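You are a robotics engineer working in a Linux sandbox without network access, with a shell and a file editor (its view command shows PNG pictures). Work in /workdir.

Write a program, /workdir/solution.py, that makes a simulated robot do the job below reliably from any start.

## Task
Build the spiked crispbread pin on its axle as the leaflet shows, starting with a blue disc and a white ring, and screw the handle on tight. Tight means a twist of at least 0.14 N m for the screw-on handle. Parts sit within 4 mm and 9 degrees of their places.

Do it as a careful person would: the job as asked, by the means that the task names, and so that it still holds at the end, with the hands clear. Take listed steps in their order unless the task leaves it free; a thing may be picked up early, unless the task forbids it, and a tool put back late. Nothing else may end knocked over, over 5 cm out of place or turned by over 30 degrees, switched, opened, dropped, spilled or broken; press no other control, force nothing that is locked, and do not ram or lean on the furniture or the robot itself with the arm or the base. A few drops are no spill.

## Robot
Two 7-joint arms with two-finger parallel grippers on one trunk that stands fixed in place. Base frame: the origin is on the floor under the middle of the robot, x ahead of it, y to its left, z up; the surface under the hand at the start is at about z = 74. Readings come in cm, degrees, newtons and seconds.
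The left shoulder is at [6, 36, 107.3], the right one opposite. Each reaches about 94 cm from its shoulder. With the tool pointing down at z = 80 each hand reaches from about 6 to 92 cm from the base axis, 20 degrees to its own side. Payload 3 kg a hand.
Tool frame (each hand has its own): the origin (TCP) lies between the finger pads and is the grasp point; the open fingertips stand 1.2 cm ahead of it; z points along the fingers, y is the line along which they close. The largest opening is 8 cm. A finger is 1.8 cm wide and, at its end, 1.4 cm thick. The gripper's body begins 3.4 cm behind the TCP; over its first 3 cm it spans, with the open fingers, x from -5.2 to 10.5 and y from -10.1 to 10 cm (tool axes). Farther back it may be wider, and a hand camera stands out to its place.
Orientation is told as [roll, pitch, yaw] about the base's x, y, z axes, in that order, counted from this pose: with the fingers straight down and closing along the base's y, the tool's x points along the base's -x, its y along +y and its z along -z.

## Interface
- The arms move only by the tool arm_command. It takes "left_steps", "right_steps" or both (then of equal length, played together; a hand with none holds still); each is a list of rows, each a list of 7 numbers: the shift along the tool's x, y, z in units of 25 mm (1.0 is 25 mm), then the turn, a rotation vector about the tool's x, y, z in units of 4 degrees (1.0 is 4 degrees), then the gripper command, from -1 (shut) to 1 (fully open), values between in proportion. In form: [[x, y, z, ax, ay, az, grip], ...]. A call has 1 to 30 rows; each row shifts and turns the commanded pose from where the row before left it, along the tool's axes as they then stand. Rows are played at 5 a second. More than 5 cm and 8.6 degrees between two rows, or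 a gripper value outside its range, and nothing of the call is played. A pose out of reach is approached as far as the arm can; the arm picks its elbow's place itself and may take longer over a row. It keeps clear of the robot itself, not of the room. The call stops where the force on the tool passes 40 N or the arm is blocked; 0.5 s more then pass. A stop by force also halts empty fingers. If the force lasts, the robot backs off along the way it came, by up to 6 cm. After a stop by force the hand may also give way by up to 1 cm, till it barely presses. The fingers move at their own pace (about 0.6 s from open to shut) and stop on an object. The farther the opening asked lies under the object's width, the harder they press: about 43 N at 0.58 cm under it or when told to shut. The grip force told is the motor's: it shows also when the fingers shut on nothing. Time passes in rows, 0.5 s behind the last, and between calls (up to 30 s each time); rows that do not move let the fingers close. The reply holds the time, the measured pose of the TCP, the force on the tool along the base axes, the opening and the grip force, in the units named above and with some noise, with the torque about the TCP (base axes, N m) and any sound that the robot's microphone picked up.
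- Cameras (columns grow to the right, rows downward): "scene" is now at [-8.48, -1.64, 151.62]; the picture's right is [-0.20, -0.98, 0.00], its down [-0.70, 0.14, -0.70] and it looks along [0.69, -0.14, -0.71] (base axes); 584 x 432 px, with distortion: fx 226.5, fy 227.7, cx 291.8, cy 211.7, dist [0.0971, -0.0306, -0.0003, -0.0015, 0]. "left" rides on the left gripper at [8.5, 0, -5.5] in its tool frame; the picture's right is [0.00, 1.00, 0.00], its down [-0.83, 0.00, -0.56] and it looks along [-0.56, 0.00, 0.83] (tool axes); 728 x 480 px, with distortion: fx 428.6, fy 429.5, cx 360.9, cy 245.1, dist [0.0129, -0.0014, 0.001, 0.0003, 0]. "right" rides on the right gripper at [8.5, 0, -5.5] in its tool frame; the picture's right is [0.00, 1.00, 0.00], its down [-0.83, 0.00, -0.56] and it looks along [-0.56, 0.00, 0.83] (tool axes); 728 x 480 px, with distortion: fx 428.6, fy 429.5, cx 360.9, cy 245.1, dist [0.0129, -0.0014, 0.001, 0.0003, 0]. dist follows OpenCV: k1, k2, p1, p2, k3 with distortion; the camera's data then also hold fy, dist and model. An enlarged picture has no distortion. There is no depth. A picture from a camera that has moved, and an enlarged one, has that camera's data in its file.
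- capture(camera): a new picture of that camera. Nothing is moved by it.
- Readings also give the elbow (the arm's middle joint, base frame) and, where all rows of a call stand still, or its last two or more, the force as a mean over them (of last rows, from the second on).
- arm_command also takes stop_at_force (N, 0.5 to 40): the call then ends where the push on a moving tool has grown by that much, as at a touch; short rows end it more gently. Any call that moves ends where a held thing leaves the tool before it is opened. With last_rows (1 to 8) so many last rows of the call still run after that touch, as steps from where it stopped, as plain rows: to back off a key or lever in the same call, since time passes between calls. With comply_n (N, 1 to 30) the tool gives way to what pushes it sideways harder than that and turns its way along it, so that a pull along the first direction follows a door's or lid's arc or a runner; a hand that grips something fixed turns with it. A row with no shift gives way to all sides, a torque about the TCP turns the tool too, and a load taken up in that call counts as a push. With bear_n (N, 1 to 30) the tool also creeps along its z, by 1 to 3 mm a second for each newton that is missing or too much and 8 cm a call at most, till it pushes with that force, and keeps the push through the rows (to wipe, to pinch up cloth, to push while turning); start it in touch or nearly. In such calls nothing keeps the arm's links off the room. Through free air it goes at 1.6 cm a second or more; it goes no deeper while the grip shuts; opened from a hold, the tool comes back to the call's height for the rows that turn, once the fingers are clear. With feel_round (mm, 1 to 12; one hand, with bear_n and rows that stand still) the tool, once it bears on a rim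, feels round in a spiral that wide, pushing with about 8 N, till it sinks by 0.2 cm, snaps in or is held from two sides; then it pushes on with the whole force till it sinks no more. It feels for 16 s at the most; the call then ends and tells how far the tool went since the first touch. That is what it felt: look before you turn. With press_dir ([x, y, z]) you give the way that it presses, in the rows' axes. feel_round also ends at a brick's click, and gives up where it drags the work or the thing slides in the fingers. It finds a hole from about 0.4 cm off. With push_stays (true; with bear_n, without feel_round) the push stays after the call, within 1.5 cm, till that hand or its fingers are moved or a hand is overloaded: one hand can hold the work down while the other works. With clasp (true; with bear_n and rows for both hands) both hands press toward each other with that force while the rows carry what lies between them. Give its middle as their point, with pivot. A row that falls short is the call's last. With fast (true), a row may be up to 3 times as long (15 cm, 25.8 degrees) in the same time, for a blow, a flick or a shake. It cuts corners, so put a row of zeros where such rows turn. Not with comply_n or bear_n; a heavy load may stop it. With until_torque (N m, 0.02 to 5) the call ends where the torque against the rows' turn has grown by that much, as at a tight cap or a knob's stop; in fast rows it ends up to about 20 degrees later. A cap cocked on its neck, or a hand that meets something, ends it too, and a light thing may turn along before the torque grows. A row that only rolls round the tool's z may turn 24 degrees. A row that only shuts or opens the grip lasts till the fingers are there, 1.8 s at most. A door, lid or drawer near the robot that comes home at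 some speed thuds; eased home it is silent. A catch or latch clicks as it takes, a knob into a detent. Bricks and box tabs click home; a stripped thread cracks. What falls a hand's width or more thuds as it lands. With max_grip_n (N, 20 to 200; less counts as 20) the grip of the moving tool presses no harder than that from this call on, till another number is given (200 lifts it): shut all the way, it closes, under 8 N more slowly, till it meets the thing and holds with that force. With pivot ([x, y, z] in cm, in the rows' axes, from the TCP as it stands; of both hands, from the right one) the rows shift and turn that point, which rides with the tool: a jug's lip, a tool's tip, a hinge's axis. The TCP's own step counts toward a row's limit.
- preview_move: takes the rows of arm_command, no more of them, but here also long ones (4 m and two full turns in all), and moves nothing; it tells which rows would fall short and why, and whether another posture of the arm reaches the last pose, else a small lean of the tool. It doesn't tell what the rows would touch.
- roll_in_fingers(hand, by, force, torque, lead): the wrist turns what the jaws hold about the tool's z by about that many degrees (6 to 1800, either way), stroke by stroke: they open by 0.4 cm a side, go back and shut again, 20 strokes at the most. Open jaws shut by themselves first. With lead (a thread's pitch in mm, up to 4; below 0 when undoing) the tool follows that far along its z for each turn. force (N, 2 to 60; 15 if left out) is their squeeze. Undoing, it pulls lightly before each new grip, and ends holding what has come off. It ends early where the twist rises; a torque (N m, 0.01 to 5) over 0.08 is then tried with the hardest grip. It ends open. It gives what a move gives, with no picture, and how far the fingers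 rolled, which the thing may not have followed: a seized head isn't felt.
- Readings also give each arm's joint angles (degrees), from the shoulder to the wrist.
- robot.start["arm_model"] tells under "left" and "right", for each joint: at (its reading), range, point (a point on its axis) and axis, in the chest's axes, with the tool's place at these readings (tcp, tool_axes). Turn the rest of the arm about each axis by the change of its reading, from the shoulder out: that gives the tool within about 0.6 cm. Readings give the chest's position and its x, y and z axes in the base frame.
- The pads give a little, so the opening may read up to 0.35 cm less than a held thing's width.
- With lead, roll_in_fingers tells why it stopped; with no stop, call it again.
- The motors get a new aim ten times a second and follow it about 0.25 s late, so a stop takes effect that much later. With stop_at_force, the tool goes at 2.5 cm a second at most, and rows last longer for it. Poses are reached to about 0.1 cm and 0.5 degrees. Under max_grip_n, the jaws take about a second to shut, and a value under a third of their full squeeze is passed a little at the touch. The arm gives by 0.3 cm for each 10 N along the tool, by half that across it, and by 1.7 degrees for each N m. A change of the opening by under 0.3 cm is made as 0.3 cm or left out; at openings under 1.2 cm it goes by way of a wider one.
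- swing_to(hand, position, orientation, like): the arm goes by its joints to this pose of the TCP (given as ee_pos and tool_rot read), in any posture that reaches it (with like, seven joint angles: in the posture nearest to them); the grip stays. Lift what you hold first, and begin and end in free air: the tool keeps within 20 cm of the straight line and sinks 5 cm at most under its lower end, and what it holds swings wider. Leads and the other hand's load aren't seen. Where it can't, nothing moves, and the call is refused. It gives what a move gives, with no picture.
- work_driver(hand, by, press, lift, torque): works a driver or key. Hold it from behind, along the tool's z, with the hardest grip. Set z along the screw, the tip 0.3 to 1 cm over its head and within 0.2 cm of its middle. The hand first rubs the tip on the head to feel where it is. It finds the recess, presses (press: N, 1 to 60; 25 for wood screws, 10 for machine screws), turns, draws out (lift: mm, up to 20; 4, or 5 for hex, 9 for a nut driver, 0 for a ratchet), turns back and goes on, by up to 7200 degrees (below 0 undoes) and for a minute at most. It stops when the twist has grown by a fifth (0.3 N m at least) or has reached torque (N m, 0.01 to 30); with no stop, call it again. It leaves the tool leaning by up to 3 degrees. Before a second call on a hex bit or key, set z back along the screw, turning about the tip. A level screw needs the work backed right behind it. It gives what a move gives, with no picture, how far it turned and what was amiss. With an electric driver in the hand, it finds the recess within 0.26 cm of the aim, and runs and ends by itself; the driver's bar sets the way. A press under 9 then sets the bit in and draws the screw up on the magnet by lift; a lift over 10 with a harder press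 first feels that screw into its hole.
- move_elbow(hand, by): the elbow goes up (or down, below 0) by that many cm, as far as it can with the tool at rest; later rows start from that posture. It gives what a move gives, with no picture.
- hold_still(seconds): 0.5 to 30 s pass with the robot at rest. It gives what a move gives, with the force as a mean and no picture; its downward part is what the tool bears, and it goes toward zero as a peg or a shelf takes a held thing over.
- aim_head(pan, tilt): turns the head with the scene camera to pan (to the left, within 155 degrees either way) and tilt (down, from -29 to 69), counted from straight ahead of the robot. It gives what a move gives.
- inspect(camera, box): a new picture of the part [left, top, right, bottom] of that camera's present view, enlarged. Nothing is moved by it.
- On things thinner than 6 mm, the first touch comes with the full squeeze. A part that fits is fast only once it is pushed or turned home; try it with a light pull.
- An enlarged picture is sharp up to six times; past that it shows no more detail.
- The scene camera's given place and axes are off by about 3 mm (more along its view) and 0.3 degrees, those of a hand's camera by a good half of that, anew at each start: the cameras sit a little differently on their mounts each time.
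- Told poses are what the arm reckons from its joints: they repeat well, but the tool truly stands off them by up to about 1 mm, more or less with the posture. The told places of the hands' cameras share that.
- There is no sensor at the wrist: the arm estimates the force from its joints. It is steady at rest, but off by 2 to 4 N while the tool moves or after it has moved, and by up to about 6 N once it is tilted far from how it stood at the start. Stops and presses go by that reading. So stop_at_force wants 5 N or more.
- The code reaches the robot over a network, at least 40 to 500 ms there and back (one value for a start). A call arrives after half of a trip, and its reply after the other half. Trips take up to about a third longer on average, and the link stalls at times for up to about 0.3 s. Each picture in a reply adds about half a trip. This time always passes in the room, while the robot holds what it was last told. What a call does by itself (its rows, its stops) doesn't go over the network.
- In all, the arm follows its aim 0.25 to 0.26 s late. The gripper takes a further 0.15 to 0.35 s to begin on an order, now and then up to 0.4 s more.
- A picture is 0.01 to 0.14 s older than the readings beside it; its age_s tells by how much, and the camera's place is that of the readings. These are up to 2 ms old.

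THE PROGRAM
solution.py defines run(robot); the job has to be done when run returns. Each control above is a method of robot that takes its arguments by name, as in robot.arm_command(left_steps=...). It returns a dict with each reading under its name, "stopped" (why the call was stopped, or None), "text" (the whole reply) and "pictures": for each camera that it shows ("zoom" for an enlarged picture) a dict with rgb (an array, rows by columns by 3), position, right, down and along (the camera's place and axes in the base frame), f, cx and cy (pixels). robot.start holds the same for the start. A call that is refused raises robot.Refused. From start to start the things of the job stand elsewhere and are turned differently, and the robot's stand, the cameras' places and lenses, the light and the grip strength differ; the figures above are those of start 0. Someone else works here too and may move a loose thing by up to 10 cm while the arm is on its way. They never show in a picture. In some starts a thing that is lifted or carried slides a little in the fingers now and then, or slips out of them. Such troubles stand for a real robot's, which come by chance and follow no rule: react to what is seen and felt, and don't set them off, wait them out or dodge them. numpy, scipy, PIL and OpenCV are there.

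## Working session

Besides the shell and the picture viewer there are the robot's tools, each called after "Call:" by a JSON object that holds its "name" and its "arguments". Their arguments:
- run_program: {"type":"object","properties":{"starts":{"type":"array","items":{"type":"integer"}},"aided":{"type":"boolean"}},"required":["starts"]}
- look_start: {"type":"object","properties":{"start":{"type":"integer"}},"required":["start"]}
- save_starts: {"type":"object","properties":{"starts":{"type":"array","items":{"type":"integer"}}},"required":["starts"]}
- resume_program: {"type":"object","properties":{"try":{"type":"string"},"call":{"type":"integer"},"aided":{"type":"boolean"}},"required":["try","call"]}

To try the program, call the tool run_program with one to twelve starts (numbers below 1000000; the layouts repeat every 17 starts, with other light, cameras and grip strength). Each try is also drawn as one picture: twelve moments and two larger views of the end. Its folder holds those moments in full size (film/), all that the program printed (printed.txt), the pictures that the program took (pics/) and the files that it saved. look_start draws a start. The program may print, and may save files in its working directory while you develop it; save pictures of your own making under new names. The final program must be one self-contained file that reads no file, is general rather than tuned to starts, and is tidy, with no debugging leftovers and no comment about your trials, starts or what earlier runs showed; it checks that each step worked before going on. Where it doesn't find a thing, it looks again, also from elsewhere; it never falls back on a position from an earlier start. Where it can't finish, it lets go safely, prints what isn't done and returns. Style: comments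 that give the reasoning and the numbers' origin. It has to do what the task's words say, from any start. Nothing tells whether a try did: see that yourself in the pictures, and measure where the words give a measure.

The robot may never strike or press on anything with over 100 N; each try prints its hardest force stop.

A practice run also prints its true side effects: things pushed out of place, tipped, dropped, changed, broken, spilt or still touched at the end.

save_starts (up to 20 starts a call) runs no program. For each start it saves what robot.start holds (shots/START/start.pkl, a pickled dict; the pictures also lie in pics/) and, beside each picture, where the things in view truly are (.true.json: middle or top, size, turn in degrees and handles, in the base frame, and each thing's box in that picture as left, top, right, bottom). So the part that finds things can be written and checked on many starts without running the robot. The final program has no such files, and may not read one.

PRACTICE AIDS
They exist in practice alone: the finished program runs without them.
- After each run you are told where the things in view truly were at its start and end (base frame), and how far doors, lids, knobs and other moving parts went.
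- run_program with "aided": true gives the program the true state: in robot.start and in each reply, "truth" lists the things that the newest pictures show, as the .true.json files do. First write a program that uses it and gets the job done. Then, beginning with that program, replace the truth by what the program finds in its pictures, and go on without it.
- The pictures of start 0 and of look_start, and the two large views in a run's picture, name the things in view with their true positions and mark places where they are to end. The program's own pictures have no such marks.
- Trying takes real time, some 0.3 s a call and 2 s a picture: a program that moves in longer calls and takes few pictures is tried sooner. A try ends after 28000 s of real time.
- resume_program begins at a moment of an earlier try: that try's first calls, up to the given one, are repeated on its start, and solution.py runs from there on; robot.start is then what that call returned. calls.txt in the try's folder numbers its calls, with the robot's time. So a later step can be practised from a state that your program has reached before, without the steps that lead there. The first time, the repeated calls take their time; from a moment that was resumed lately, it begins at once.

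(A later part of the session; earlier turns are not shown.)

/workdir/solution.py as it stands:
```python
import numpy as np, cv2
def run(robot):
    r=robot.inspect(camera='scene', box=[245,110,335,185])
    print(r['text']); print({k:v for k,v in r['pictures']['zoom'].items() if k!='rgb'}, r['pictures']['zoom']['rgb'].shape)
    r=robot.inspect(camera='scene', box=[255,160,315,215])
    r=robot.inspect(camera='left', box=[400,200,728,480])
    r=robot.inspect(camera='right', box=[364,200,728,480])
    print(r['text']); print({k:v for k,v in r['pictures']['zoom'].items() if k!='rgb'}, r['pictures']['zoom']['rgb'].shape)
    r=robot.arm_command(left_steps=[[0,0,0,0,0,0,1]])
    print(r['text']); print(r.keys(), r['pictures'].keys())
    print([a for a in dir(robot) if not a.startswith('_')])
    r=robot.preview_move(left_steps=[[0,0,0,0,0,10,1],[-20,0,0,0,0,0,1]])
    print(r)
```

Call:
{"name": "run_program", "arguments": {"starts": [3], "aided": true}}

```text
start 3: the program ran to its end; ended at 2 s after 6 calls; force stops 0; side effects: none; picture: runs/002_start3/film.png
truly, at the start (base frame, cm): end disc middle [69.3, 30.6, 74.4], turned 76.0 degrees; white spiked ring middle [73.0, 17.2, 74.5], turned -171.0 degrees; ring spacer middle [83.1, 23.4, 74.4], turned -176.0 degrees; green spiked ring middle [64.5, 18.9, 74.5], turned 105.0 degrees; ring spacer middle [79.3, -11.4, 74.4], turned -93.0 degrees; white spiked ring middle [57.2, -20.7, 74.5], turned 178.0 degrees; ring spacer middle [63.7, -2.1, 74.4], turned 175.0 degrees; green spiked ring middle [54.3, 26.2, 74.5], turned -56.0 degrees; ring spacer middle [64.0, -28.6, 74.4], turned -150.0 degrees; white spiked ring middle [85.6, 10.4, 74.5], turned 179.0 degrees; ring spacer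 middle [69.1, -14.2, 74.4], turned -110.0 degrees; green spiked ring middle [52.4, 4.7, 74.5], turned 79.0 degrees; end disc middle [92.2, -34.1, 74.4], turned 77.0 degrees; screw-on handle middle [80.8, -20.7, 75.5], turned 126.0 degrees; pin axle middle [72.0, 0.0, 85.4], turned -90.0 degrees
truly, at the end (base frame, cm): end disc middle [69.3, 30.6, 74.4], turned 76.0 degrees; white spiked ring middle [73.0, 17.2, 74.5], turned -171.0 degrees; ring spacer middle [83.1, 23.4, 74.4], turned -176.0 degrees; green spiked ring middle [64.5, 18.9, 74.5], turned 105.0 degrees; ring spacer middle [79.3, -11.4, 74.4], turned -93.0 degrees; white spiked ring middle [57.2, -20.7, 74.5], turned 178.0 degrees; ring spacer middle [63.7, -2.1, 74.4], turned 175.0 degrees; green spiked ring middle [54.3, 26.2, 74.5], turned -56.0 degrees; ring spacer middle [64.0, -28.6, 74.4], turned -150.0 degrees; white spiked ring middle [85.6, 10.4, 74.5], turned 179.0 degrees; ring spacer middle [69.1, -14.2, 74.4], turned -110.0 degrees; green spiked ring middle [52.4, 4.7, 74.5], turned 79.0 degrees; end disc middle [92.2, -34.1, 74.4], turned 77.0 degrees; screw-on handle middle [80.8, -20.7, 75.5], turned 126.0 degrees; pin axle middle [72.0, 0.0, 85.4], turned -90.0 degrees
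", 'chest position', 'chest axes', 'head pan, tilt', 'truth', 'pictures']) dict_keys([])
['Refused', 'start']
{'stopped': None, 'text': 'left hand would fall short: row 2 (row 2: the arm is stretched; short by 23.3 cm and 0.0 degrees; no clear posture reaches the last pose from here)', 'left hand would fall short': 'row 2 (row 2: the arm is stretched; short by 23.3 cm and 0.0 degrees; no clear posture reaches the last pose from here)', 'truth': [{'name': 'end disc', 'centre': [69.3, 30.6, 74.4], 'size': [5.8, 5.8, 0.9], 'yaw': 76.0, 'tilt': 0, 'foot_top_z': [74.0, 74.9]}, {'name': 'white spiked ring', 'centre': [73.0, 17.2, 74.5], 'size': [5.8, 5.8, 1.1], 'yaw': -171.0, 'tilt': 0, 'foot_top_z': [74.0, 75.1]}, {'name': 'ring spacer', 'centre': [83.1, 23.4, 74.4], 'size': [3.6, 3.6, 0.9], 'yaw': -176.0, 'tilt': 0, 'foot_top_z': [74.0, 74.9]}, {'name': 'green spiked ring', 'centre': [64.5, 18.9, 74.5], 'size': [5.6, 5.6, 1.1], 'yaw': 105.0, 'tilt': 0, 'foot_top_z': [74.0, 75.1]}, {'name': 'ring spacer', 'centre': [79.3, -11.4, 74.4], 'size': [3.6, 3.6, 0.9], 'yaw': -93.0, 'tilt': 0, 'foot_top_z': [74.0, 74.9]}, {'name': 'white spiked ring', 'centre': [57.2, -20.7, 74.5], 'size': [5.8, 5.8, 1.1], 'yaw': 178.0, 'tilt': 0, 'foot_top_z': [74.0, 75.1]}, {'name': 'ring spacer', 'centre': [63.7, -2.1, 74.4], 'size': [3.6, 3.6, 0.9], 'yaw': 175.0, 'tilt': 0, 'foot_top_z': [74.0, 74.9]}, {'name': 'green spiked ring', 'centre': [54.3, 26.2, 74.5], 'size': [5.6, 5.6, 1.1], 'yaw': -56.0, 'tilt': 0, 'foot_top_z': [74.0, 75.1]}, {'name': 'ring spacer', 'centre': [64.0, -28.6, 74.4], 'size': [3.6, 3.6, 0.9], 'yaw': -150.0, 'tilt': 0, 'foot_top_z': [74.0, 74.9]}, {'name': 'white spiked ring', 'centre': [85.6, 10.4, 74.5], 'size': [5.8, 5.8, 1.1], 'yaw': 179.0, 'tilt': 0, 'foot_top_z': [74.0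, 75.1]}, {'name': 'ring spacer', 'centre': [69.1, -14.2, 74.4], 'size': [3.6, 3.6, 0.9], 'yaw': -110.0, 'tilt': 0, 'foot_top_z': [74.0, 74.9]}, {'name': 'green spiked ring', 'centre': [52.4, 4.7, 74.5], 'size': [5.6, 5.6, 1.1], 'yaw': 79.0, 'tilt': 0, 'foot_top_z': [74.0, 75.1]}, {'name': 'end disc', 'centre': [92.2, -34.1, 74.4], 'size': [5.8, 5.8, 0.9], 'yaw': 77.0, 'tilt': 0, 'foot_top_z': [74.0, 74.9]}, {'name': 'screw-on handle', 'centre': [80.8, -20.7, 75.5], 'size': [3.2, 3.2, 7.0], 'yaw': 126.0, 'tilt': 92, 'foot_top_z': [73.8, 77.2]}, {'name': 'pin axle', 'centre': [72.0, 0.0, 85.4], 'size': [3.2, 3.2, 21.2], 'yaw': -90.0, 'tilt': 0, 'foot_top_z': [74.8, 96.0]}], 'pictures': {}}
```

```bash
cd /workdir; ls -R runs; head -c 3000 runs/002_start3/printed.txt; cat runs/002_start3/calls.txt
```

```text
runs:
002_start3

runs/002_start3:
calls.txt
film
film.png
pics
printed.txt
solution.py

runs/002_start3/film:
00_0s.png
01_0s.png
02_0s.png
03_0s.png
04_0s.png
05_0s.png
06_2s.png
07_2s.png
08_2s.png
09_2s.png
10_2s.png
11_2s.png

runs/002_start3/pics:
000_left.json
000_left.png
000_right.json
000_right.png
000_scene.json
000_scene.png
001_zoom.json
001_zoom.png
002_zoom.json
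002_zoom.png
003_zoom.json
003_zoom.png
004_zoom.json
004_zoom.png
5.98 times; it has an f, cx and cy of its own
{'position': array([ -8.33,   0.38, 151.61]), 'right': array([ 0.0479, -0.9989,  0.    ]), 'down': array([-0.7145, -0.0342, -0.6988]), 'along': array([ 0.698 ,  0.0334, -0.7153]), 'f': 1366.5, 'cx': 302.2, 'cy': 593.9, 'age_s': 0.041} (436, 584, 3)
1.72 times; it has an f, cx and cy of its own
{'position': array([ 53.03, -20.55, 118.75]), 'right': array([ 0.0011,  1.    , -0.001 ]), 'down': array([ 8.270e-01, -4.000e-04,  5.623e-01]), 'along': array([ 0.5623, -0.0014, -0.827 ]), 'f': 738.0, 'cx': 87.6, 'cy': 77.4, 'age_s': 0.025} (479, 728, 3)
time_s: 1.6
left_ee_pos: [56.42, 27.33, 113.82]
left_tool_rot: [0.1, 0.0, -0.1]
left_force: [0.0, 0.0, 0.1]
left_mean force: [-0.02, 0.0, -0.01]
left_wrist_torque: [-0.01, -0.01, 0.0]
left_gripper_width: 8.0
left_finger_force: 0.1
left_joint angles: [5.3, -8.6, 4.3, 118.4, 0.6, 70.2, 9.2]
left_elbow: [9.29, 35.1, 139.8]
right_ee_pos: [61.57, -20.5, 113.22]
right_tool_rot: [0.0, 0.0, 0.0]
right_force: [0.1, 0.0, 0.0]
right_mean force: [-0.01, 0.01, 0.02]
right_wrist_torque: [0.0, 0.01, 0.0]
right_gripper_width: 8.0
right_finger_force: 0.1
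right_joint angles: [11.0, 3.0, 4.7, 105.8, -0.2, 71.3, 15.8]
right_elbow: [15.5, -33.48, 138.4]
left joints allow a turn about the tool's z of: [220.0, -110.0]
chest position: [0.01, 0.03, 107.29]
chest axes: [[1.0, 0.0, 0.0], [0.0, 1.0, 0.0], [0.0, 0.0, 1.0]]
head pan, tilt: [2.7, 45.7]
dict_keys(['stopped', 'text', 'time_s', 'left_ee_pos', 'left_tool_rot', 'left_force', 'left_mean force', 'left_wrist_torque', 'left_gripper_width', 'left_finger_force', 'left_joint angles', 'left_elbow', 'right_ee_pos', 'right_tool_rot', 'right_force', 'right_mean force', 'right_wrist_torque', 'right_gripper_width', 'right_finger_force', 'right_joint angles', 'right_elbow', "left joints allow a turn about the tool's z of", 'chest position', 'chest axes', 'head pan, tilt', 'truth', 'pictures']) dict_keys([])
['Refused', 'start']
{'stopped': None, 'text': 'left hand would fall short: row 2 (row 2: the arm is stretched; short by 23.3 cm and 0.0 degrees; no clear posture reaches the last pose from here)', 'left hand would fall short': 'row 2 (row 2: the arm is stretched; short by 23.3 cm and 0.0 degrees; no clear posture reaches the last pose from here)', 'truth': [{'name': 'end disc', 'centre': [69.3, 30.6, 74.4], 'size': [5.8, 5.8, 0.9], 'yaw': 76.0, 'tilt': 0, 'foot_top_z': [74.0, 74.9]}, {'name': 'white spiked ring', 'centre': [73.0, 17.2, 74.5], 'size': [5.8, 5.8, 1.1], 'yaw': -171.0, 'tilt': 0, 'foot_top_z': [74.0, 75.1]}, {'name': 'ring spacer', 'centre': [83.1, 23.4, 74.4], 'size': [3.6, 3.6, 0.9], 'yaw': -176.0, 'tilt': 0, 'foot_top_z': [74.0, 74.9]}, {'name': 'green spiked ring', 'centre': [64.5, 18.9, 74.5], 'size': [5.6, 5.6, 1.1], 'yaw': 105.0, 'tilt': 0, 'foot_top_z': [74.0, 75.1]}, {'name': 'ring spacer', 'centre': [79.3, -11.4, 74.4], 'size': [3.6, 3.6, 0.9], 'yaw': -93.0, 'tilt':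 0, 'foot_top_z': [74.0, 74.9]}, {'name': 'white spik1 0.1 s inspect
2 0.3 s inspect
3 0.5 s inspect
4 0.7 s inspect
5 1.6 s arm_command
6 1.7 s preview_move
```

View /workdir/runs/002_start3/film.png

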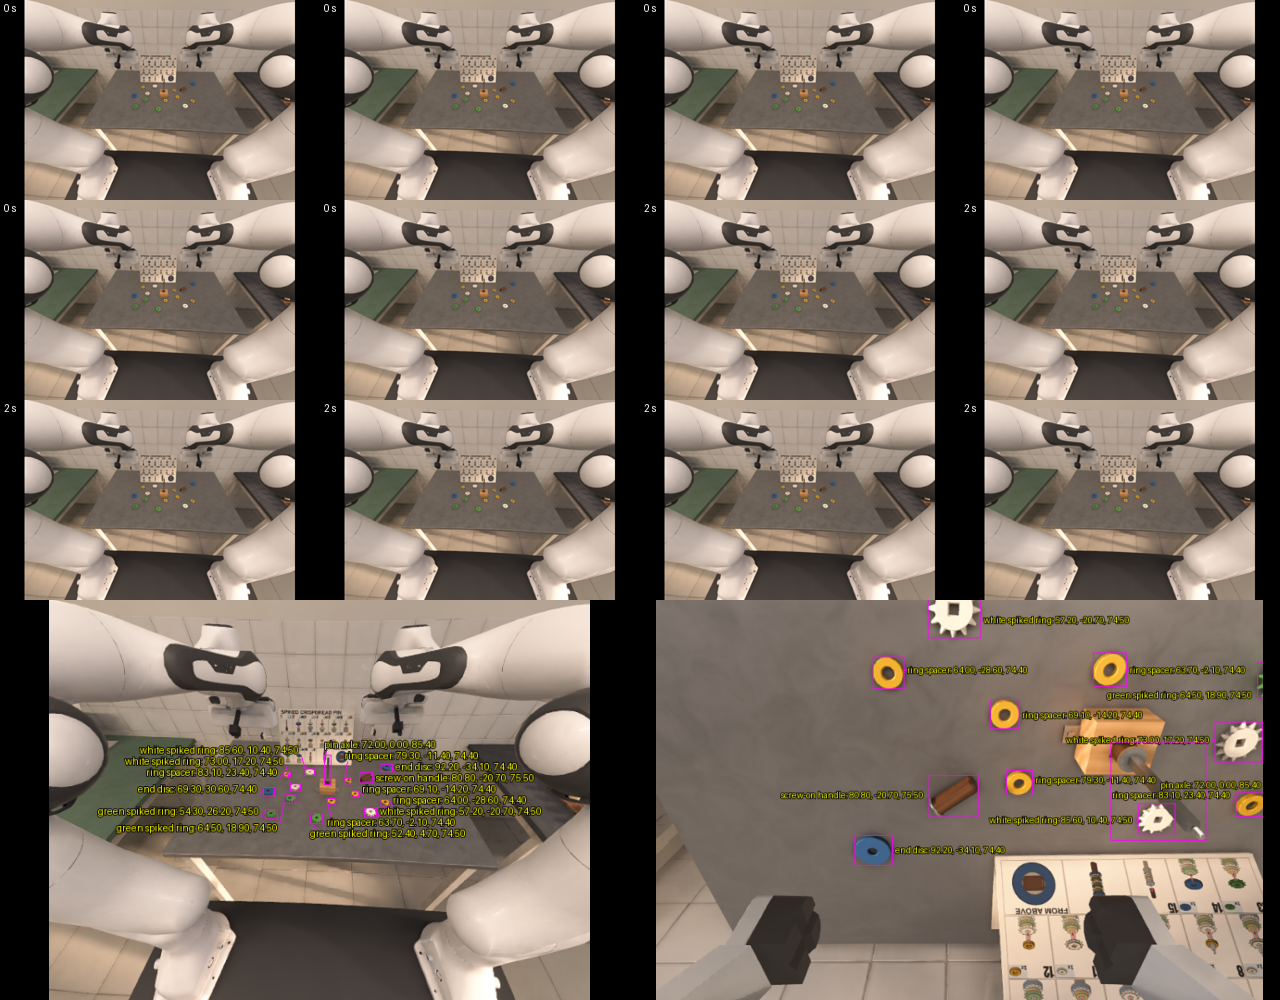

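View /workdir/runs/002_start3/pics/001_zoom.png

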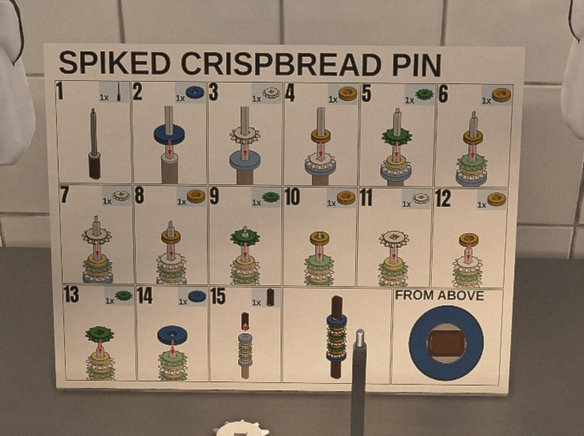

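View /workdir/runs/002_start3/pics/002_zoom.png

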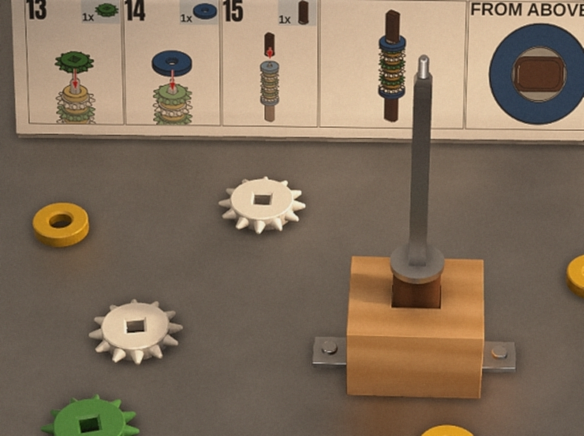

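View /workdir/runs/002_start3/pics/004_zoom.png

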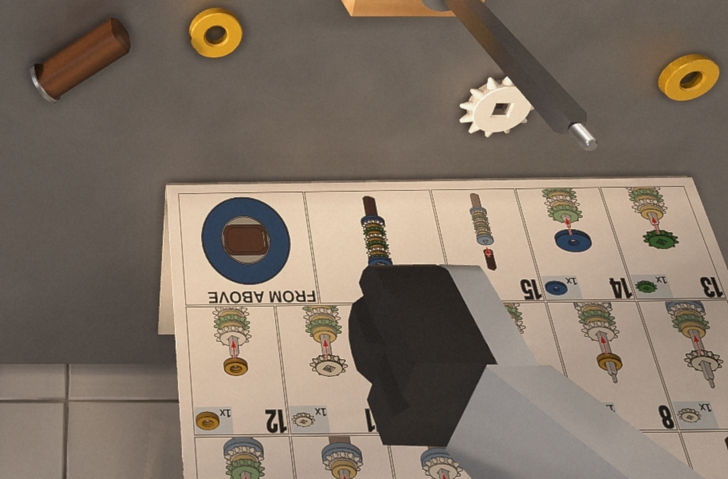

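```bash
mkdir -p /workdir/dev; cd /workdir; cat > dev/base.py <<'EOF'
import numpy as np, cv2, pickle
from scipy.spatial.transform import Rotation as Rot
R0=np.diag([-1.,1,-1])
def rpy(r,p,y): return Rot.from_euler('xyz',[r,p,y],degrees=True).as_matrix()@R0
def down(yaw,tilt=0): return Rot.from_euler('z',yaw,degrees=True).as_matrix()@Rot.from_euler('y',tilt,degrees=True).as_matrix()@R0
class B:
    def __init__(s,robot):
        s.r=robot; s.s=dict(robot.start); s.g={'left':1,'right':1}
    def upd(s,r):
        s.s.update({k:v for k,v in r.items()}); return r
    def pose(s,h): return np.array(s.s[h+'_ee_pos']), rpy(*s.s[h+'_tool_rot'])
    def rows(s,h,p,R,step=3.,turn=7.,g=None):
        p0,Ra=s.pose(h); p=np.array(p,float)
        if R is None: R=Ra
        w=Rot.from_matrix(Ra.T@R).as_rotvec()
        n=max(1,int(np.ceil(max(np.linalg.norm(p-p0)/step,np.degrees(np.linalg.norm(w))/turn))))
        rows=[]
        for i in range(n):
            Ri=Ra@Rot.from_rotvec(w*i/n).as_matrix()
            rows.append(list(Ri.T@(p-p0)/n/2.5)+list(np.degrees(w)/n/4)+[s.g[h] if g is None else g])
        return [[float(v) for v in r] for r in rows]
    def move(s,h,p,R=None,step=3.,turn=7.,**kw):
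        rows=s.rows(h,p,R,step,turn)
        for i in range(0,len(rows),30):
            r=s.upd(s.r.arm_command(**{h+'_steps':rows[i:i+30]},**kw))
            if r['stopped']: break
        s.show(h,'move->%s'%np.round(p,2),r); return r
    def grip(s,h,w,n=1,**kw):
        s.g[h]=w/4-1
        r=s.upd(s.r.arm_command(**{h+'_steps':[[0,0,0,0,0,0,s.g[h]]]*n},**kw)); s.show(h,'grip %.1f'%w,r); return r
    def show(s,h,t,r):
        known={'stopped','text','time_s','chest position','chest axes','head pan, tilt','truth','pictures'}
        ex={k:v for k,v in r.items() if k not in known and not k.startswith(('left_','right_')) and 'joints allow' not in k}
        print(r.get('time_s'),h,t,r[h+'_ee_pos'],r[h+'_tool_rot'],'F',r[h+'_force'],'T',r[h+'_wrist_torque'],'w',r[h+'_gripper_width'],r[h+'_finger_force'],'q',r[h+'_joint angles'],r['stopped'] or '',ex or '')
    def cap(s,c):
        r=s.r.capture(camera=c); s.last=r; return r['pictures'][c]
    def zoom(s,c,cam,P,rad):
        d=np.array(P)-cam['position']; z=d@cam['along']
        u=cam['cx']+cam['f']*(d@cam['right'])/z; v=cam['cy']+cam['f']*(d@cam['down'])/z
        H,W=cam['rgb'].shape[:2]
        hh=rad*cam['f']/z; hw=hh*W/H
        box=[int(max(0,u-hw)),int(max(0,v-hh)),int(min(W,u+hw)),int(min(H,v+hh))]
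        r=s.r.inspect(camera=c,box=box); s.last=r; return r['pictures']['zoom']
def truth(r,name): return [t for t in r['truth'] if t['name']==name]
CAM=np.array([8.5,0,-5.5]); AL=np.array([-.563,0,.8266])
def look_pose(P,R,dist): return np.array(P)-R@(CAM+AL*dist)
EOF
cat > dev/e1.py <<'EOF'
def run(robot):
    b=B(robot)
    h='right'
    def look(P,R,dist,rad,**kw):
        b.move(h,look_pose(P,R,dist),R); c=b.cap(h); b.zoom(h,c,P,rad)
    R=down(0)
    b.move(h,[57.2,-20.7,95],R)
    look([57.2,-20.7,75],down(0,33),14,3.3)
    look([64,-28.6,75],down(0,33),14,2.3)
    look([64,-28.6,75],down(0,0),14,2.3)
    look([57.2,-20.7,75],down(0,0),14,3.3)
    b.move(h,[72,-20.7,90],R)
    look([80.8,-20.7,75.5],down(0,0),16,4.2)
    b.move(h,[68,-20.7,102],R)
    look([72,0,95],down(0,0),14,1.6)
    look([72,0,95],down(0,-30),14,1.6)
    look([72,0,95],down(0,33),14,1.6)
    b.move(h,[60,-15,108],down(0))
    h='left'
    b.move(h,[60,24,92],R)
    look([69.3,30.6,75],down(0,33),14,3.3)
    look([69.3,30.6,75],down(0,0),14,3.3)
    look([54.3,26.2,75],down(0,33),14,3.3)
    look([54.3,26.2,75],down(0,0),14,3.3)
EOF
cat dev/base.py dev/e1.py > solution.py
```

```text
(no output)
```

Call:
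{"name": "run_program", "arguments": {"starts": [3]}}

```text
start 3: the program ran to its end; ended at 37 s after 41 calls; force stops 0; side effects: none; picture: runs/003_start3/film.png
truly, at the start (base frame, cm): end disc middle [69.3, 30.6, 74.4], turned 76.0 degrees; white spiked ring middle [73.0, 17.2, 74.5], turned -171.0 degrees; ring spacer middle [83.1, 23.4, 74.4], turned -176.0 degrees; green spiked ring middle [64.5, 18.9, 74.5], turned 105.0 degrees; ring spacer middle [79.3, -11.4, 74.4], turned -93.0 degrees; white spiked ring middle [57.2, -20.7, 74.5], turned 178.0 degrees; ring spacer middle [63.7, -2.1, 74.4], turned 175.0 degrees; green spiked ring middle [54.3, 26.2, 74.5], turned -56.0 degrees; ring spacer middle [64.0, -28.6, 74.4], turned -150.0 degrees; white spiked ring middle [85.6, 10.4, 74.5], turned 179.0 degrees; ring spacer middle [69.1, -14.2, 74.4], turned -110.0 degrees; green spiked ring middle [52.4, 4.7, 74.5], turned 79.0 degrees; end disc middle [92.2, -34.1, 74.4], turned 77.0 degrees; screw-on handle middle [80.8, -20.7, 75.5], turned 126.0 degrees; pin axle middle [72.0, 0.0, 85.4], turned -90.0 degrees
truly, at the end (base frame, cm): end disc middle [69.3, 30.6, 74.4], turned 76.0 degrees; white spiked ring middle [73.0, 17.2, 74.5], turned -171.0 degrees; ring spacer middle [83.1, 23.4, 74.4], turned -176.0 degrees; green spiked ring middle [64.5, 18.9, 74.5], turned 105.0 degrees; ring spacer middle [79.3, -11.4, 74.4], turned -93.0 degrees; white spiked ring middle [57.2, -20.7, 74.5], turned 178.0 degrees; ring spacer middle [63.7, -2.1, 74.4], turned 175.0 degrees; green spiked ring middle [54.3, 26.2, 74.5], turned -56.0 degrees; ring spacer middle [64.0, -28.6, 74.4], turned -150.0 degrees; white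 spiked ring middle [85.6, 10.4, 74.5], turned 179.0 degrees; ring spacer middle [69.1, -14.2, 74.4], turned -110.0 degrees; green spiked ring middle [52.4, 4.7, 74.5], turned 79.0 degrees; end disc middle [92.2, -34.1, 74.4], turned 77.0 degrees; screw-on handle middle [80.8, -20.7, 75.5], turned 126.0 degrees; pin axle middle [72.0, 0.0, 85.4], turned -90.0 degrees
0, -0.2, 0.0] F [1.4, 0.2, -2.3] T [0.13, 0.33, -0.08] w 8.0 0.1 q [6.1, 30.6, 1.1, 118.2, -1.2, 31.0, 8.0]  
9.5 right move->[ 57.82 -20.7   81.07] [57.9, -20.66, 81.17] [-0.1, -0.1, -0.1] F [-0.1, -1.3, -1.4] T [0.28, -0.03, -0.16] w 8.0 0.1 q [14.2, 24.8, 2.1, 128.7, -2.2, 26.5, 18.2]  
11.7 right move->[ 72.  -20.7  90. ] [71.99, -20.83, 89.91] [0.3, 0.5, 0.0] F [0.5, 0.4, -1.9] T [0.03, 0.23, -0.01] w 8.0 0.1 q [11.1, 33.6, 2.0, 96.4, -0.9, 50.4, 13.4]  
13.2 right move->[ 80.29 -20.7   83.23] [80.36, -20.73, 83.25] [0.3, 0.2, 0.0] F [0.6, -0.2, -0.8] T [0.15, 0.3, 0.0] w 8.0 0.1 q [10.5, 55.4, 1.5, 68.4, -1.1, 56.4, 12.0]  
15.8 right move->[ 68.  -20.7 102. ] [67.89, -20.58, 101.82] [-0.2, -0.2, -0.1] F [0.7, -1.9, -2.5] T [0.41, 0.19, -0.15] w 8.0 0.0 q [12.1, 18.0, 2.2, 102.4, -1.1, 59.5, 14.8]  
18.0 right move->[ 72.62   0.   101.07] [72.55, 0.02, 101.17] [-0.3, -0.1, -0.1] F [0.2, -1.1, 0.0] T [0.17, 0.18, 0.04] w 8.0 0.0 q [25.2, 43.6, 5.4, 62.6, -4.2, 74.1, 30.3]  
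20.0 right move->[ 69.5    0.   100.57] [69.63, -0.02, 100.46] [0.5, -30.0, -0.3] F [0.0, 1.9, -1.9] T [-0.07, 0.17, -0.2] w 8.0 0.1 q [35.3, 25.4, -5.3, 102.0, -26.3, 28.9, 51.7]  
22.5 right move->[75.83  0.   99.76] [73.3, 0.06, 100.14] [0.0, 8.7, 0.4] F [0.9, -0.9, -0.8] T [0.1, 0.19, 0.04] w 8.0 0.2 q [25.1, 62.2, 6.3, 29.8, -1.5, 95.9, 28.0]  {'right hand out of reach, approached as far as the arm can': 'row 7 (row 7: the arm is stretched; short by 0.6 cm and 6.0 degrees)'}
26.1 right move->[ 60 -15 108] [60.03, -14.93, 107.89] [-0.3, -0.2, -0.3] F [0.5, -0.7, -1.1] T [0.1, 0.14, -0.07] w 8.0 0.2 q [16.6, 5.2, 4.9, 110.9, -0.9, 63.9, 22.3]  
28.3 left move->[60 24 92] [60.03, 24.02, 92.04] [0.1, 0.0, -0.2] F [-0.8, -1.5, 0.9] T [0.03, 0.14, -0.15] w 8.0 0.0 q [6.9, 13.0, 5.6, 126.0, -2.0, 41.1, 13.7]  
30.6 left move->[73.13 30.6  79.76] [73.1, 30.59, 79.64] [-0.1, 32.9, 0.0] F [0.5, 1.5, 1.0] T [-0.21, -0.01, 0.0] w 8.0 0.1 q [2.6, 71.5, 3.1, 41.9, -0.4, 99.3, 4.5]  
32.7 left move->[69.92 30.6  81.07] [69.86, 30.54, 81.09] [0.0, -0.1, 0.0] F [-0.4, -1.2, 1.6] T [0.12, 0.06, -0.05] w 8.0 0.0 q [2.7, 37.1, 2.3, 106.0, -2.3, 36.8, 6.3]  
34.8 left move->[58.13 26.2  79.76] [58.15, 26.23, 79.78] [0.0, 33.1, -0.1] F [1.0, -0.3, 0.4] T [-0.02, 0.23, 0.02] w 8.0 0.1 q [4.1, 39.2, 5.4, 102.1, 1.7, 71.5, 8.2]  
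36.8 left move->[54.92 26.2  81.07] [54.93, 26.21, 81.08] [-0.2, 0.0, 0.1] F [0.9, -0.8, -0.4] T [-0.02, 0.22, -0.11] w 8.0 0.1 q [7.4, 20.4, 3.5, 137.1, -2.8, 22.6, 13.3]
```

```bash
cd /workdir; cat runs/003_start3/printed.txt | cut -c1-220 | head -8; ls runs/003_start3/pics | grep png; cat > dev/mont.py <<'EOF'
import sys,cv2,numpy as np
out,cols,w=sys.argv[1],int(sys.argv[2]),int(sys.argv[3])
ims=[]
for f in sys.argv[4:]:
    i=cv2.imread(f); i=cv2.resize(i,(w,int(w*i.shape[0]/i.shape[1])),interpolation=cv2.INTER_AREA)
    cv2.putText(i,f.split('/')[-1][:-4],(3,14),0,.45,(255,0,255),1); ims.append(i)
h=max(i.shape[0] for i in ims); ims=[np.pad(i,((0,h-i.shape[0]),(0,0),(0,0))) for i in ims]
while len(ims)%cols: ims.append(ims[0]*0)
cv2.imwrite(out,np.vstack([np.hstack(ims[r:r+cols]) for r in range(0,len(ims),cols)]))
EOF
P=runs/003_start3/pics; Z=($(ls $P/*zoom.png)); python3 dev/mont.py /tmp/a.png 2 728 ${Z[@]:0:4}; python3 dev/mont.py /tmp/b.png 2 728 ${Z[@]:4:4}; python3 dev/mont.py /tmp/c.png 2 728 ${Z[@]:8:4}
```

```text
2.0 right move->[ 57.2 -20.7  95. ] [57.2, -20.71, 94.96] [0.0, 0.0, -0.1] F [0.8, -0.9, 0.2] T [0.22, 0.35, 0.03] w 8.0 0.2 q [11.4, 7.2, 5.3, 129.0, -0.9, 43.9, 17.4]  
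3.8 right move->[ 61.03 -20.7   79.76] [61.07, -20.74, 79.81] [-0.1, 33.0, 0.1] F [0.3, -1.0, 0.1] T [0.22, 0.11, -0.17] w 8.0 0.1 q [8.8, 45.0, 5.3, 91.3, 3.6, 76.0, 11.6]  
5.7 right move->[ 67.83 -28.6   79.76] [67.85, -28.59, 79.78] [0.0, 32.9, 0.1] F [1.8, -1.1, -0.5] T [0.13, 0.21, -0.09] w 8.0 0.1 q [4.1, 54.9, 2.5, 72.7, 1.3, 85.3, 5.5]  
7.7 right move->[ 64.62 -28.6   81.07] [64.54, -28.57, 81.02] [0.0, -0.2, 0.0] F [1.4, 0.2, -2.3] T [0.13, 0.33, -0.08] w 8.0 0.1 q [6.1, 30.6, 1.1, 118.2, -1.2, 31.0, 8.0]  
9.5 right move->[ 57.82 -20.7   81.07] [57.9, -20.66, 81.17] [-0.1, -0.1, -0.1] F [-0.1, -1.3, -1.4] T [0.28, -0.03, -0.16] w 8.0 0.1 q [14.2, 24.8, 2.1, 128.7, -2.2, 26.5, 18.2]  
11.7 right move->[ 72.  -20.7  90. ] [71.99, -20.83, 89.91] [0.3, 0.5, 0.0] F [0.5, 0.4, -1.9] T [0.03, 0.23, -0.01] w 8.0 0.1 q [11.1, 33.6, 2.0, 96.4, -0.9, 50.4, 13.4]  
13.2 right move->[ 80.29 -20.7   83.23] [80.36, -20.73, 83.25] [0.3, 0.2, 0.0] F [0.6, -0.2, -0.8] T [0.15, 0.3, 0.0] w 8.0 0.1 q [10.5, 55.4, 1.5, 68.4, -1.1, 56.4, 12.0]  
15.8 right move->[ 68.  -20.7 102. ] [67.89, -20.58, 101.82] [-0.2, -0.2, -0.1] F [0.7, -1.9, -2.5] T [0.41, 0.19, -0.15] w 8.0 0.0 q [12.1, 18.0, 2.2, 102.4, -1.1, 59.5, 14.8]  
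000_left.png
000_right.png
000_scene.png
003_right.png
004_zoom.png
007_right.png
008_zoom.png
010_right.png
011_zoom.png
013_right.png
014_zoom.png
018_right.png
019_zoom.png
023_right.png
024_zoom.png
026_right.png
027_zoom.png
029_right.png
030_zoom.png
035_left.png
036_zoom.png
039_left.png
040_zoom.png
042_left.png
043_zoom.png
045_left.png
046_zoom.png
```

View /tmp/a.png

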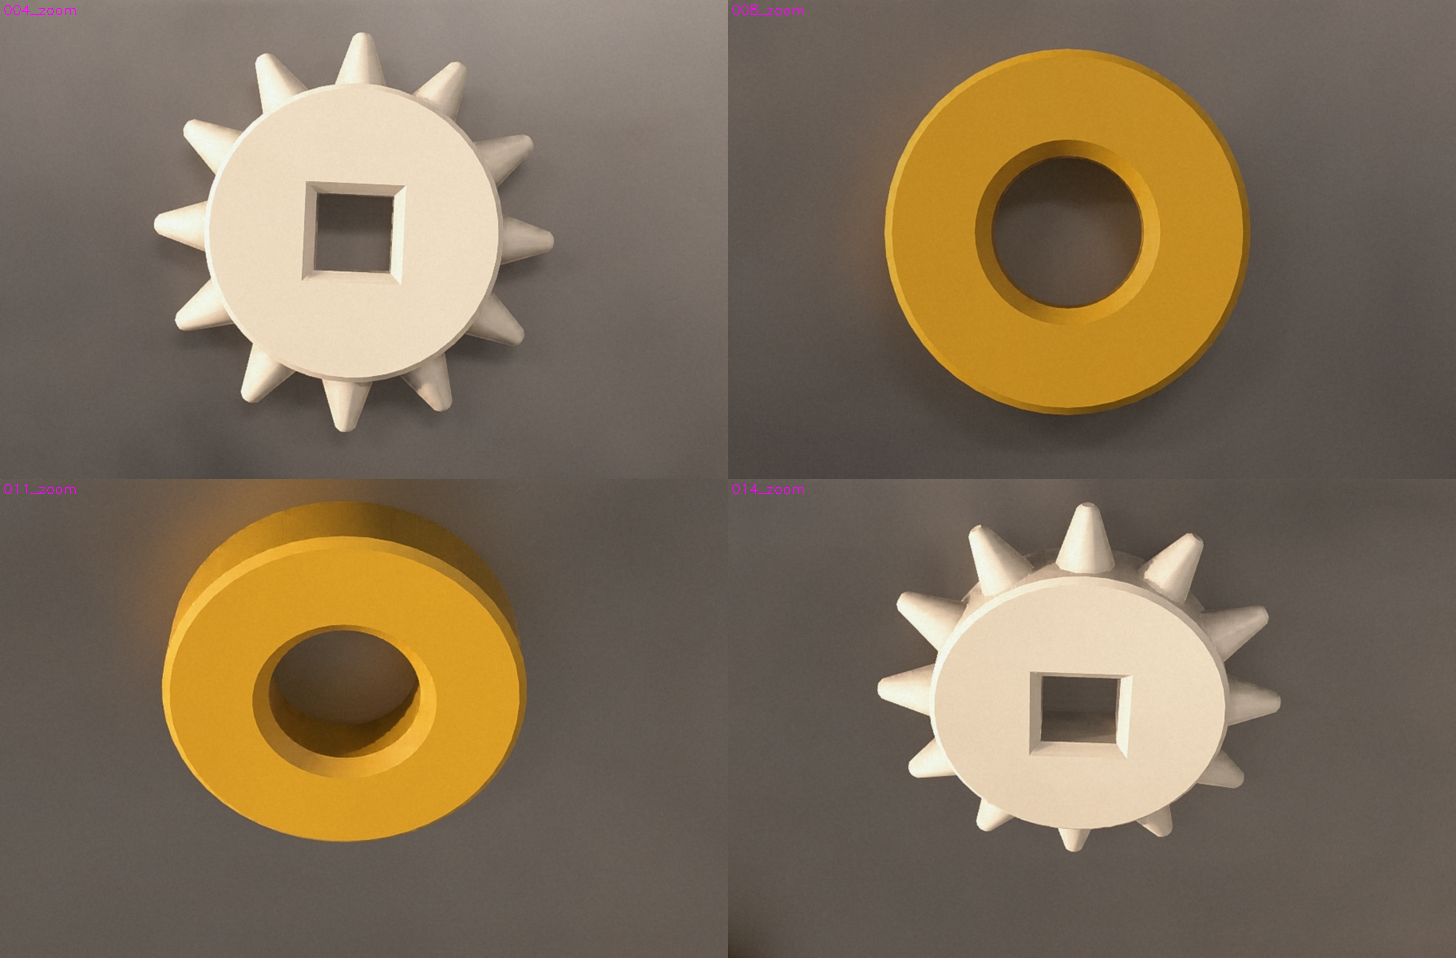

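View /tmp/b.png

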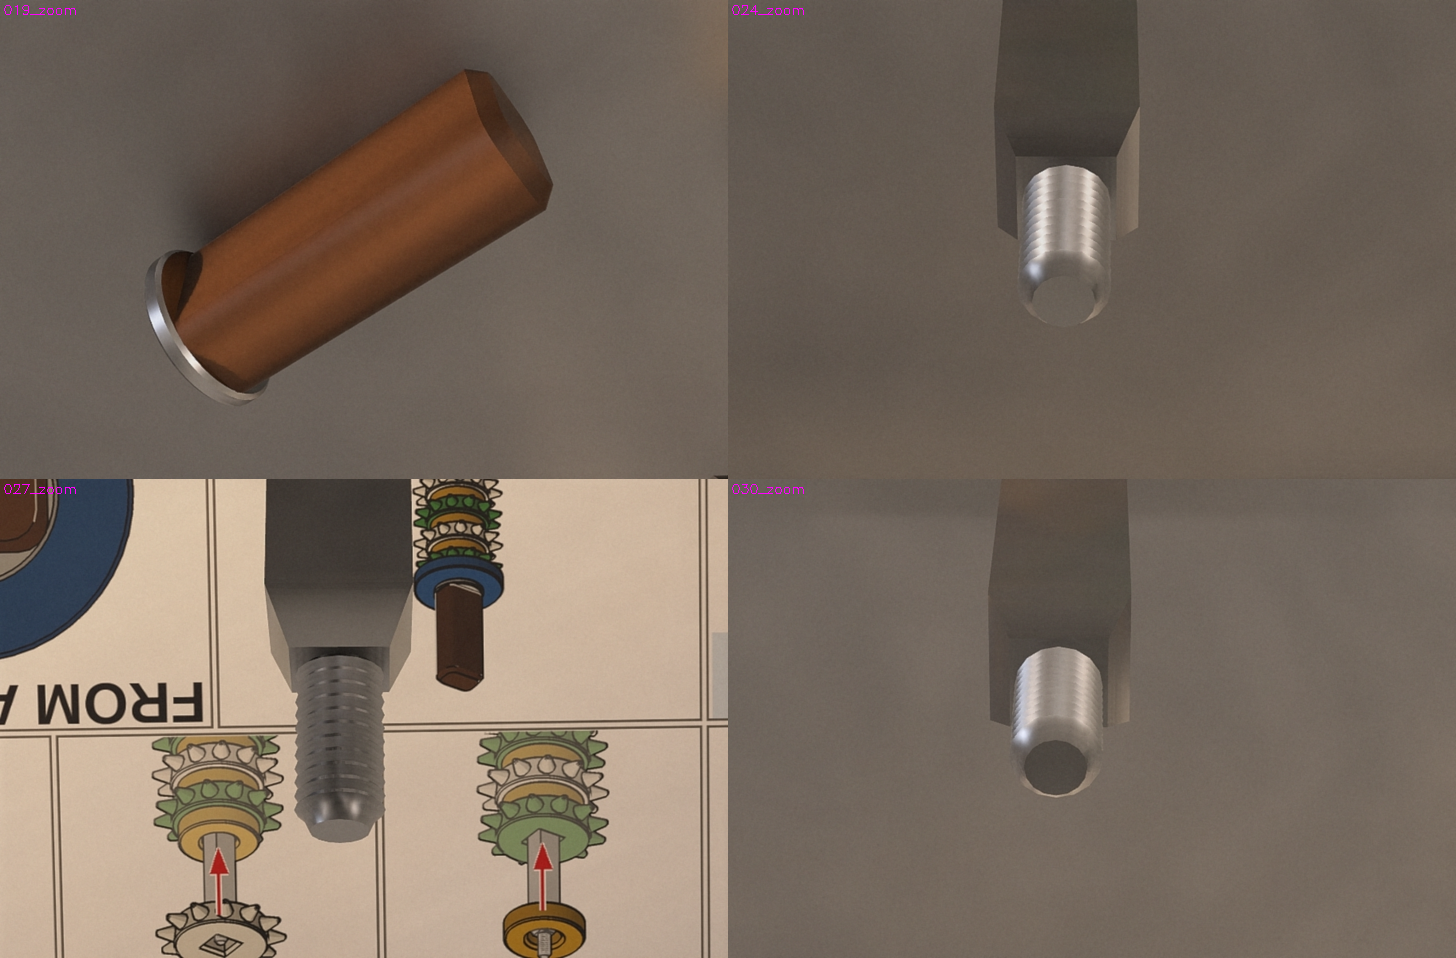

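View /tmp/c.png

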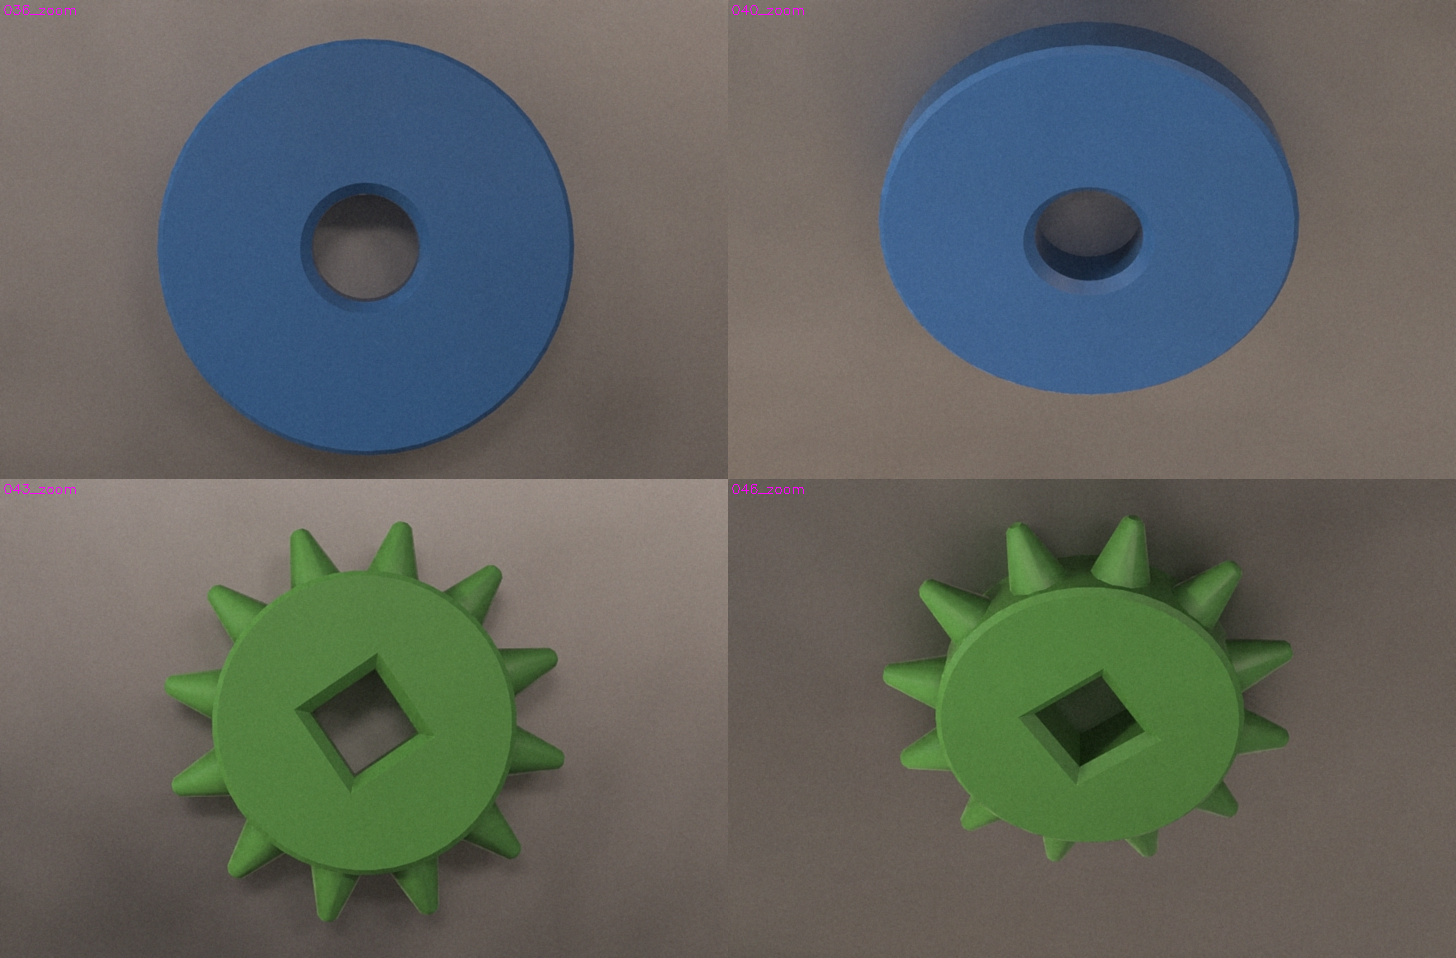

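```bash
cd /workdir; cat > dev/e2.py <<'EOF'
def run(robot):
    b=B(robot)
    def settle(h,n=3):
        r=b.upd(robot.arm_command(**{h+'_steps':[[0,0,0,0,0,0,b.g[h]]]*n})); b.show(h,'still',r)
    def fine(h,p,R):
        b.move(h,p,R); settle(h); b.move(h,p,R); 
    h='left'
    b.move('right',[58,-26,104],down(0))
    b.move('right',[66,-22,99],down(70,-45))
    b.move(h,[69.3,30.6,85],down(0))
    fine(h,[69.3,30.6,78],down(0))
    b.grip(h,7.2)
    b.move(h,[69.3,30.6,75.4],down(0),step=1)
    b.grip(h,0,max_grip_n=25)
    c=b.cap(h)
    b.move(h,[69.3,30.6,80],down(0))
    b.move(h,[69.3,15,100],down(0))
    fine(h,[72,0,98],down(0))
    c=b.cap(h); b.zoom(h,c,b.pose(h)[0]-[0,0,1],3.2)
    c=b.cap('right'); b.zoom('right',c,[72,0,99],8); b.zoom('right',c,[72,0,97],3)
    for z in (96,95,94.3,93.6,93.0):
        r=b.move(h,[72,0,z],down(0),step=.3,stop_at_force=10)
        if r['stopped']: break
    c=b.cap(h);  b.zoom('right',b.cap('right'),[72,0,95],4)
    r=b.grip(h,7.2); print(r['text'][-300:])
    c=b.cap(h)
    b.move(h,[72,0,100],down(0))
    b.move(h,[73,17.2,100],down(0))
    yaw=-171+180+15-30
    b.move(h,[73,17.2,85],down(yaw))
    fine(h,[73,17.2,78],down(yaw))
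    b.move(h,[73,17.2,75.4],down(yaw),step=1)
    c=b.cap(h)
    b.grip(h,0,max_grip_n=25)
    c=b.cap(h)
    b.move(h,[73,17.2,100],down(-15))
    fine(h,[72,0,98],down(-15))
    c=b.cap(h); b.zoom(h,c,b.pose(h)[0]-[0,0,1],3.2)
    b.zoom('right',b.cap('right'),[72,0,97],3)
    for z in (96,95,94.3,93.6,93.0):
        r=b.move(h,[72,0,z],down(-15),step=.3,stop_at_force=10)
        if r['stopped']: break
    r=b.grip(h,7.2); print(r['text'][-300:])
    c=b.cap(h)
    b.move(h,[72,0,100],down(0))
    c=b.cap(h); c=b.cap('right')
EOF
cat dev/base.py dev/e2.py > solution.py
```

```text
(no output)
```

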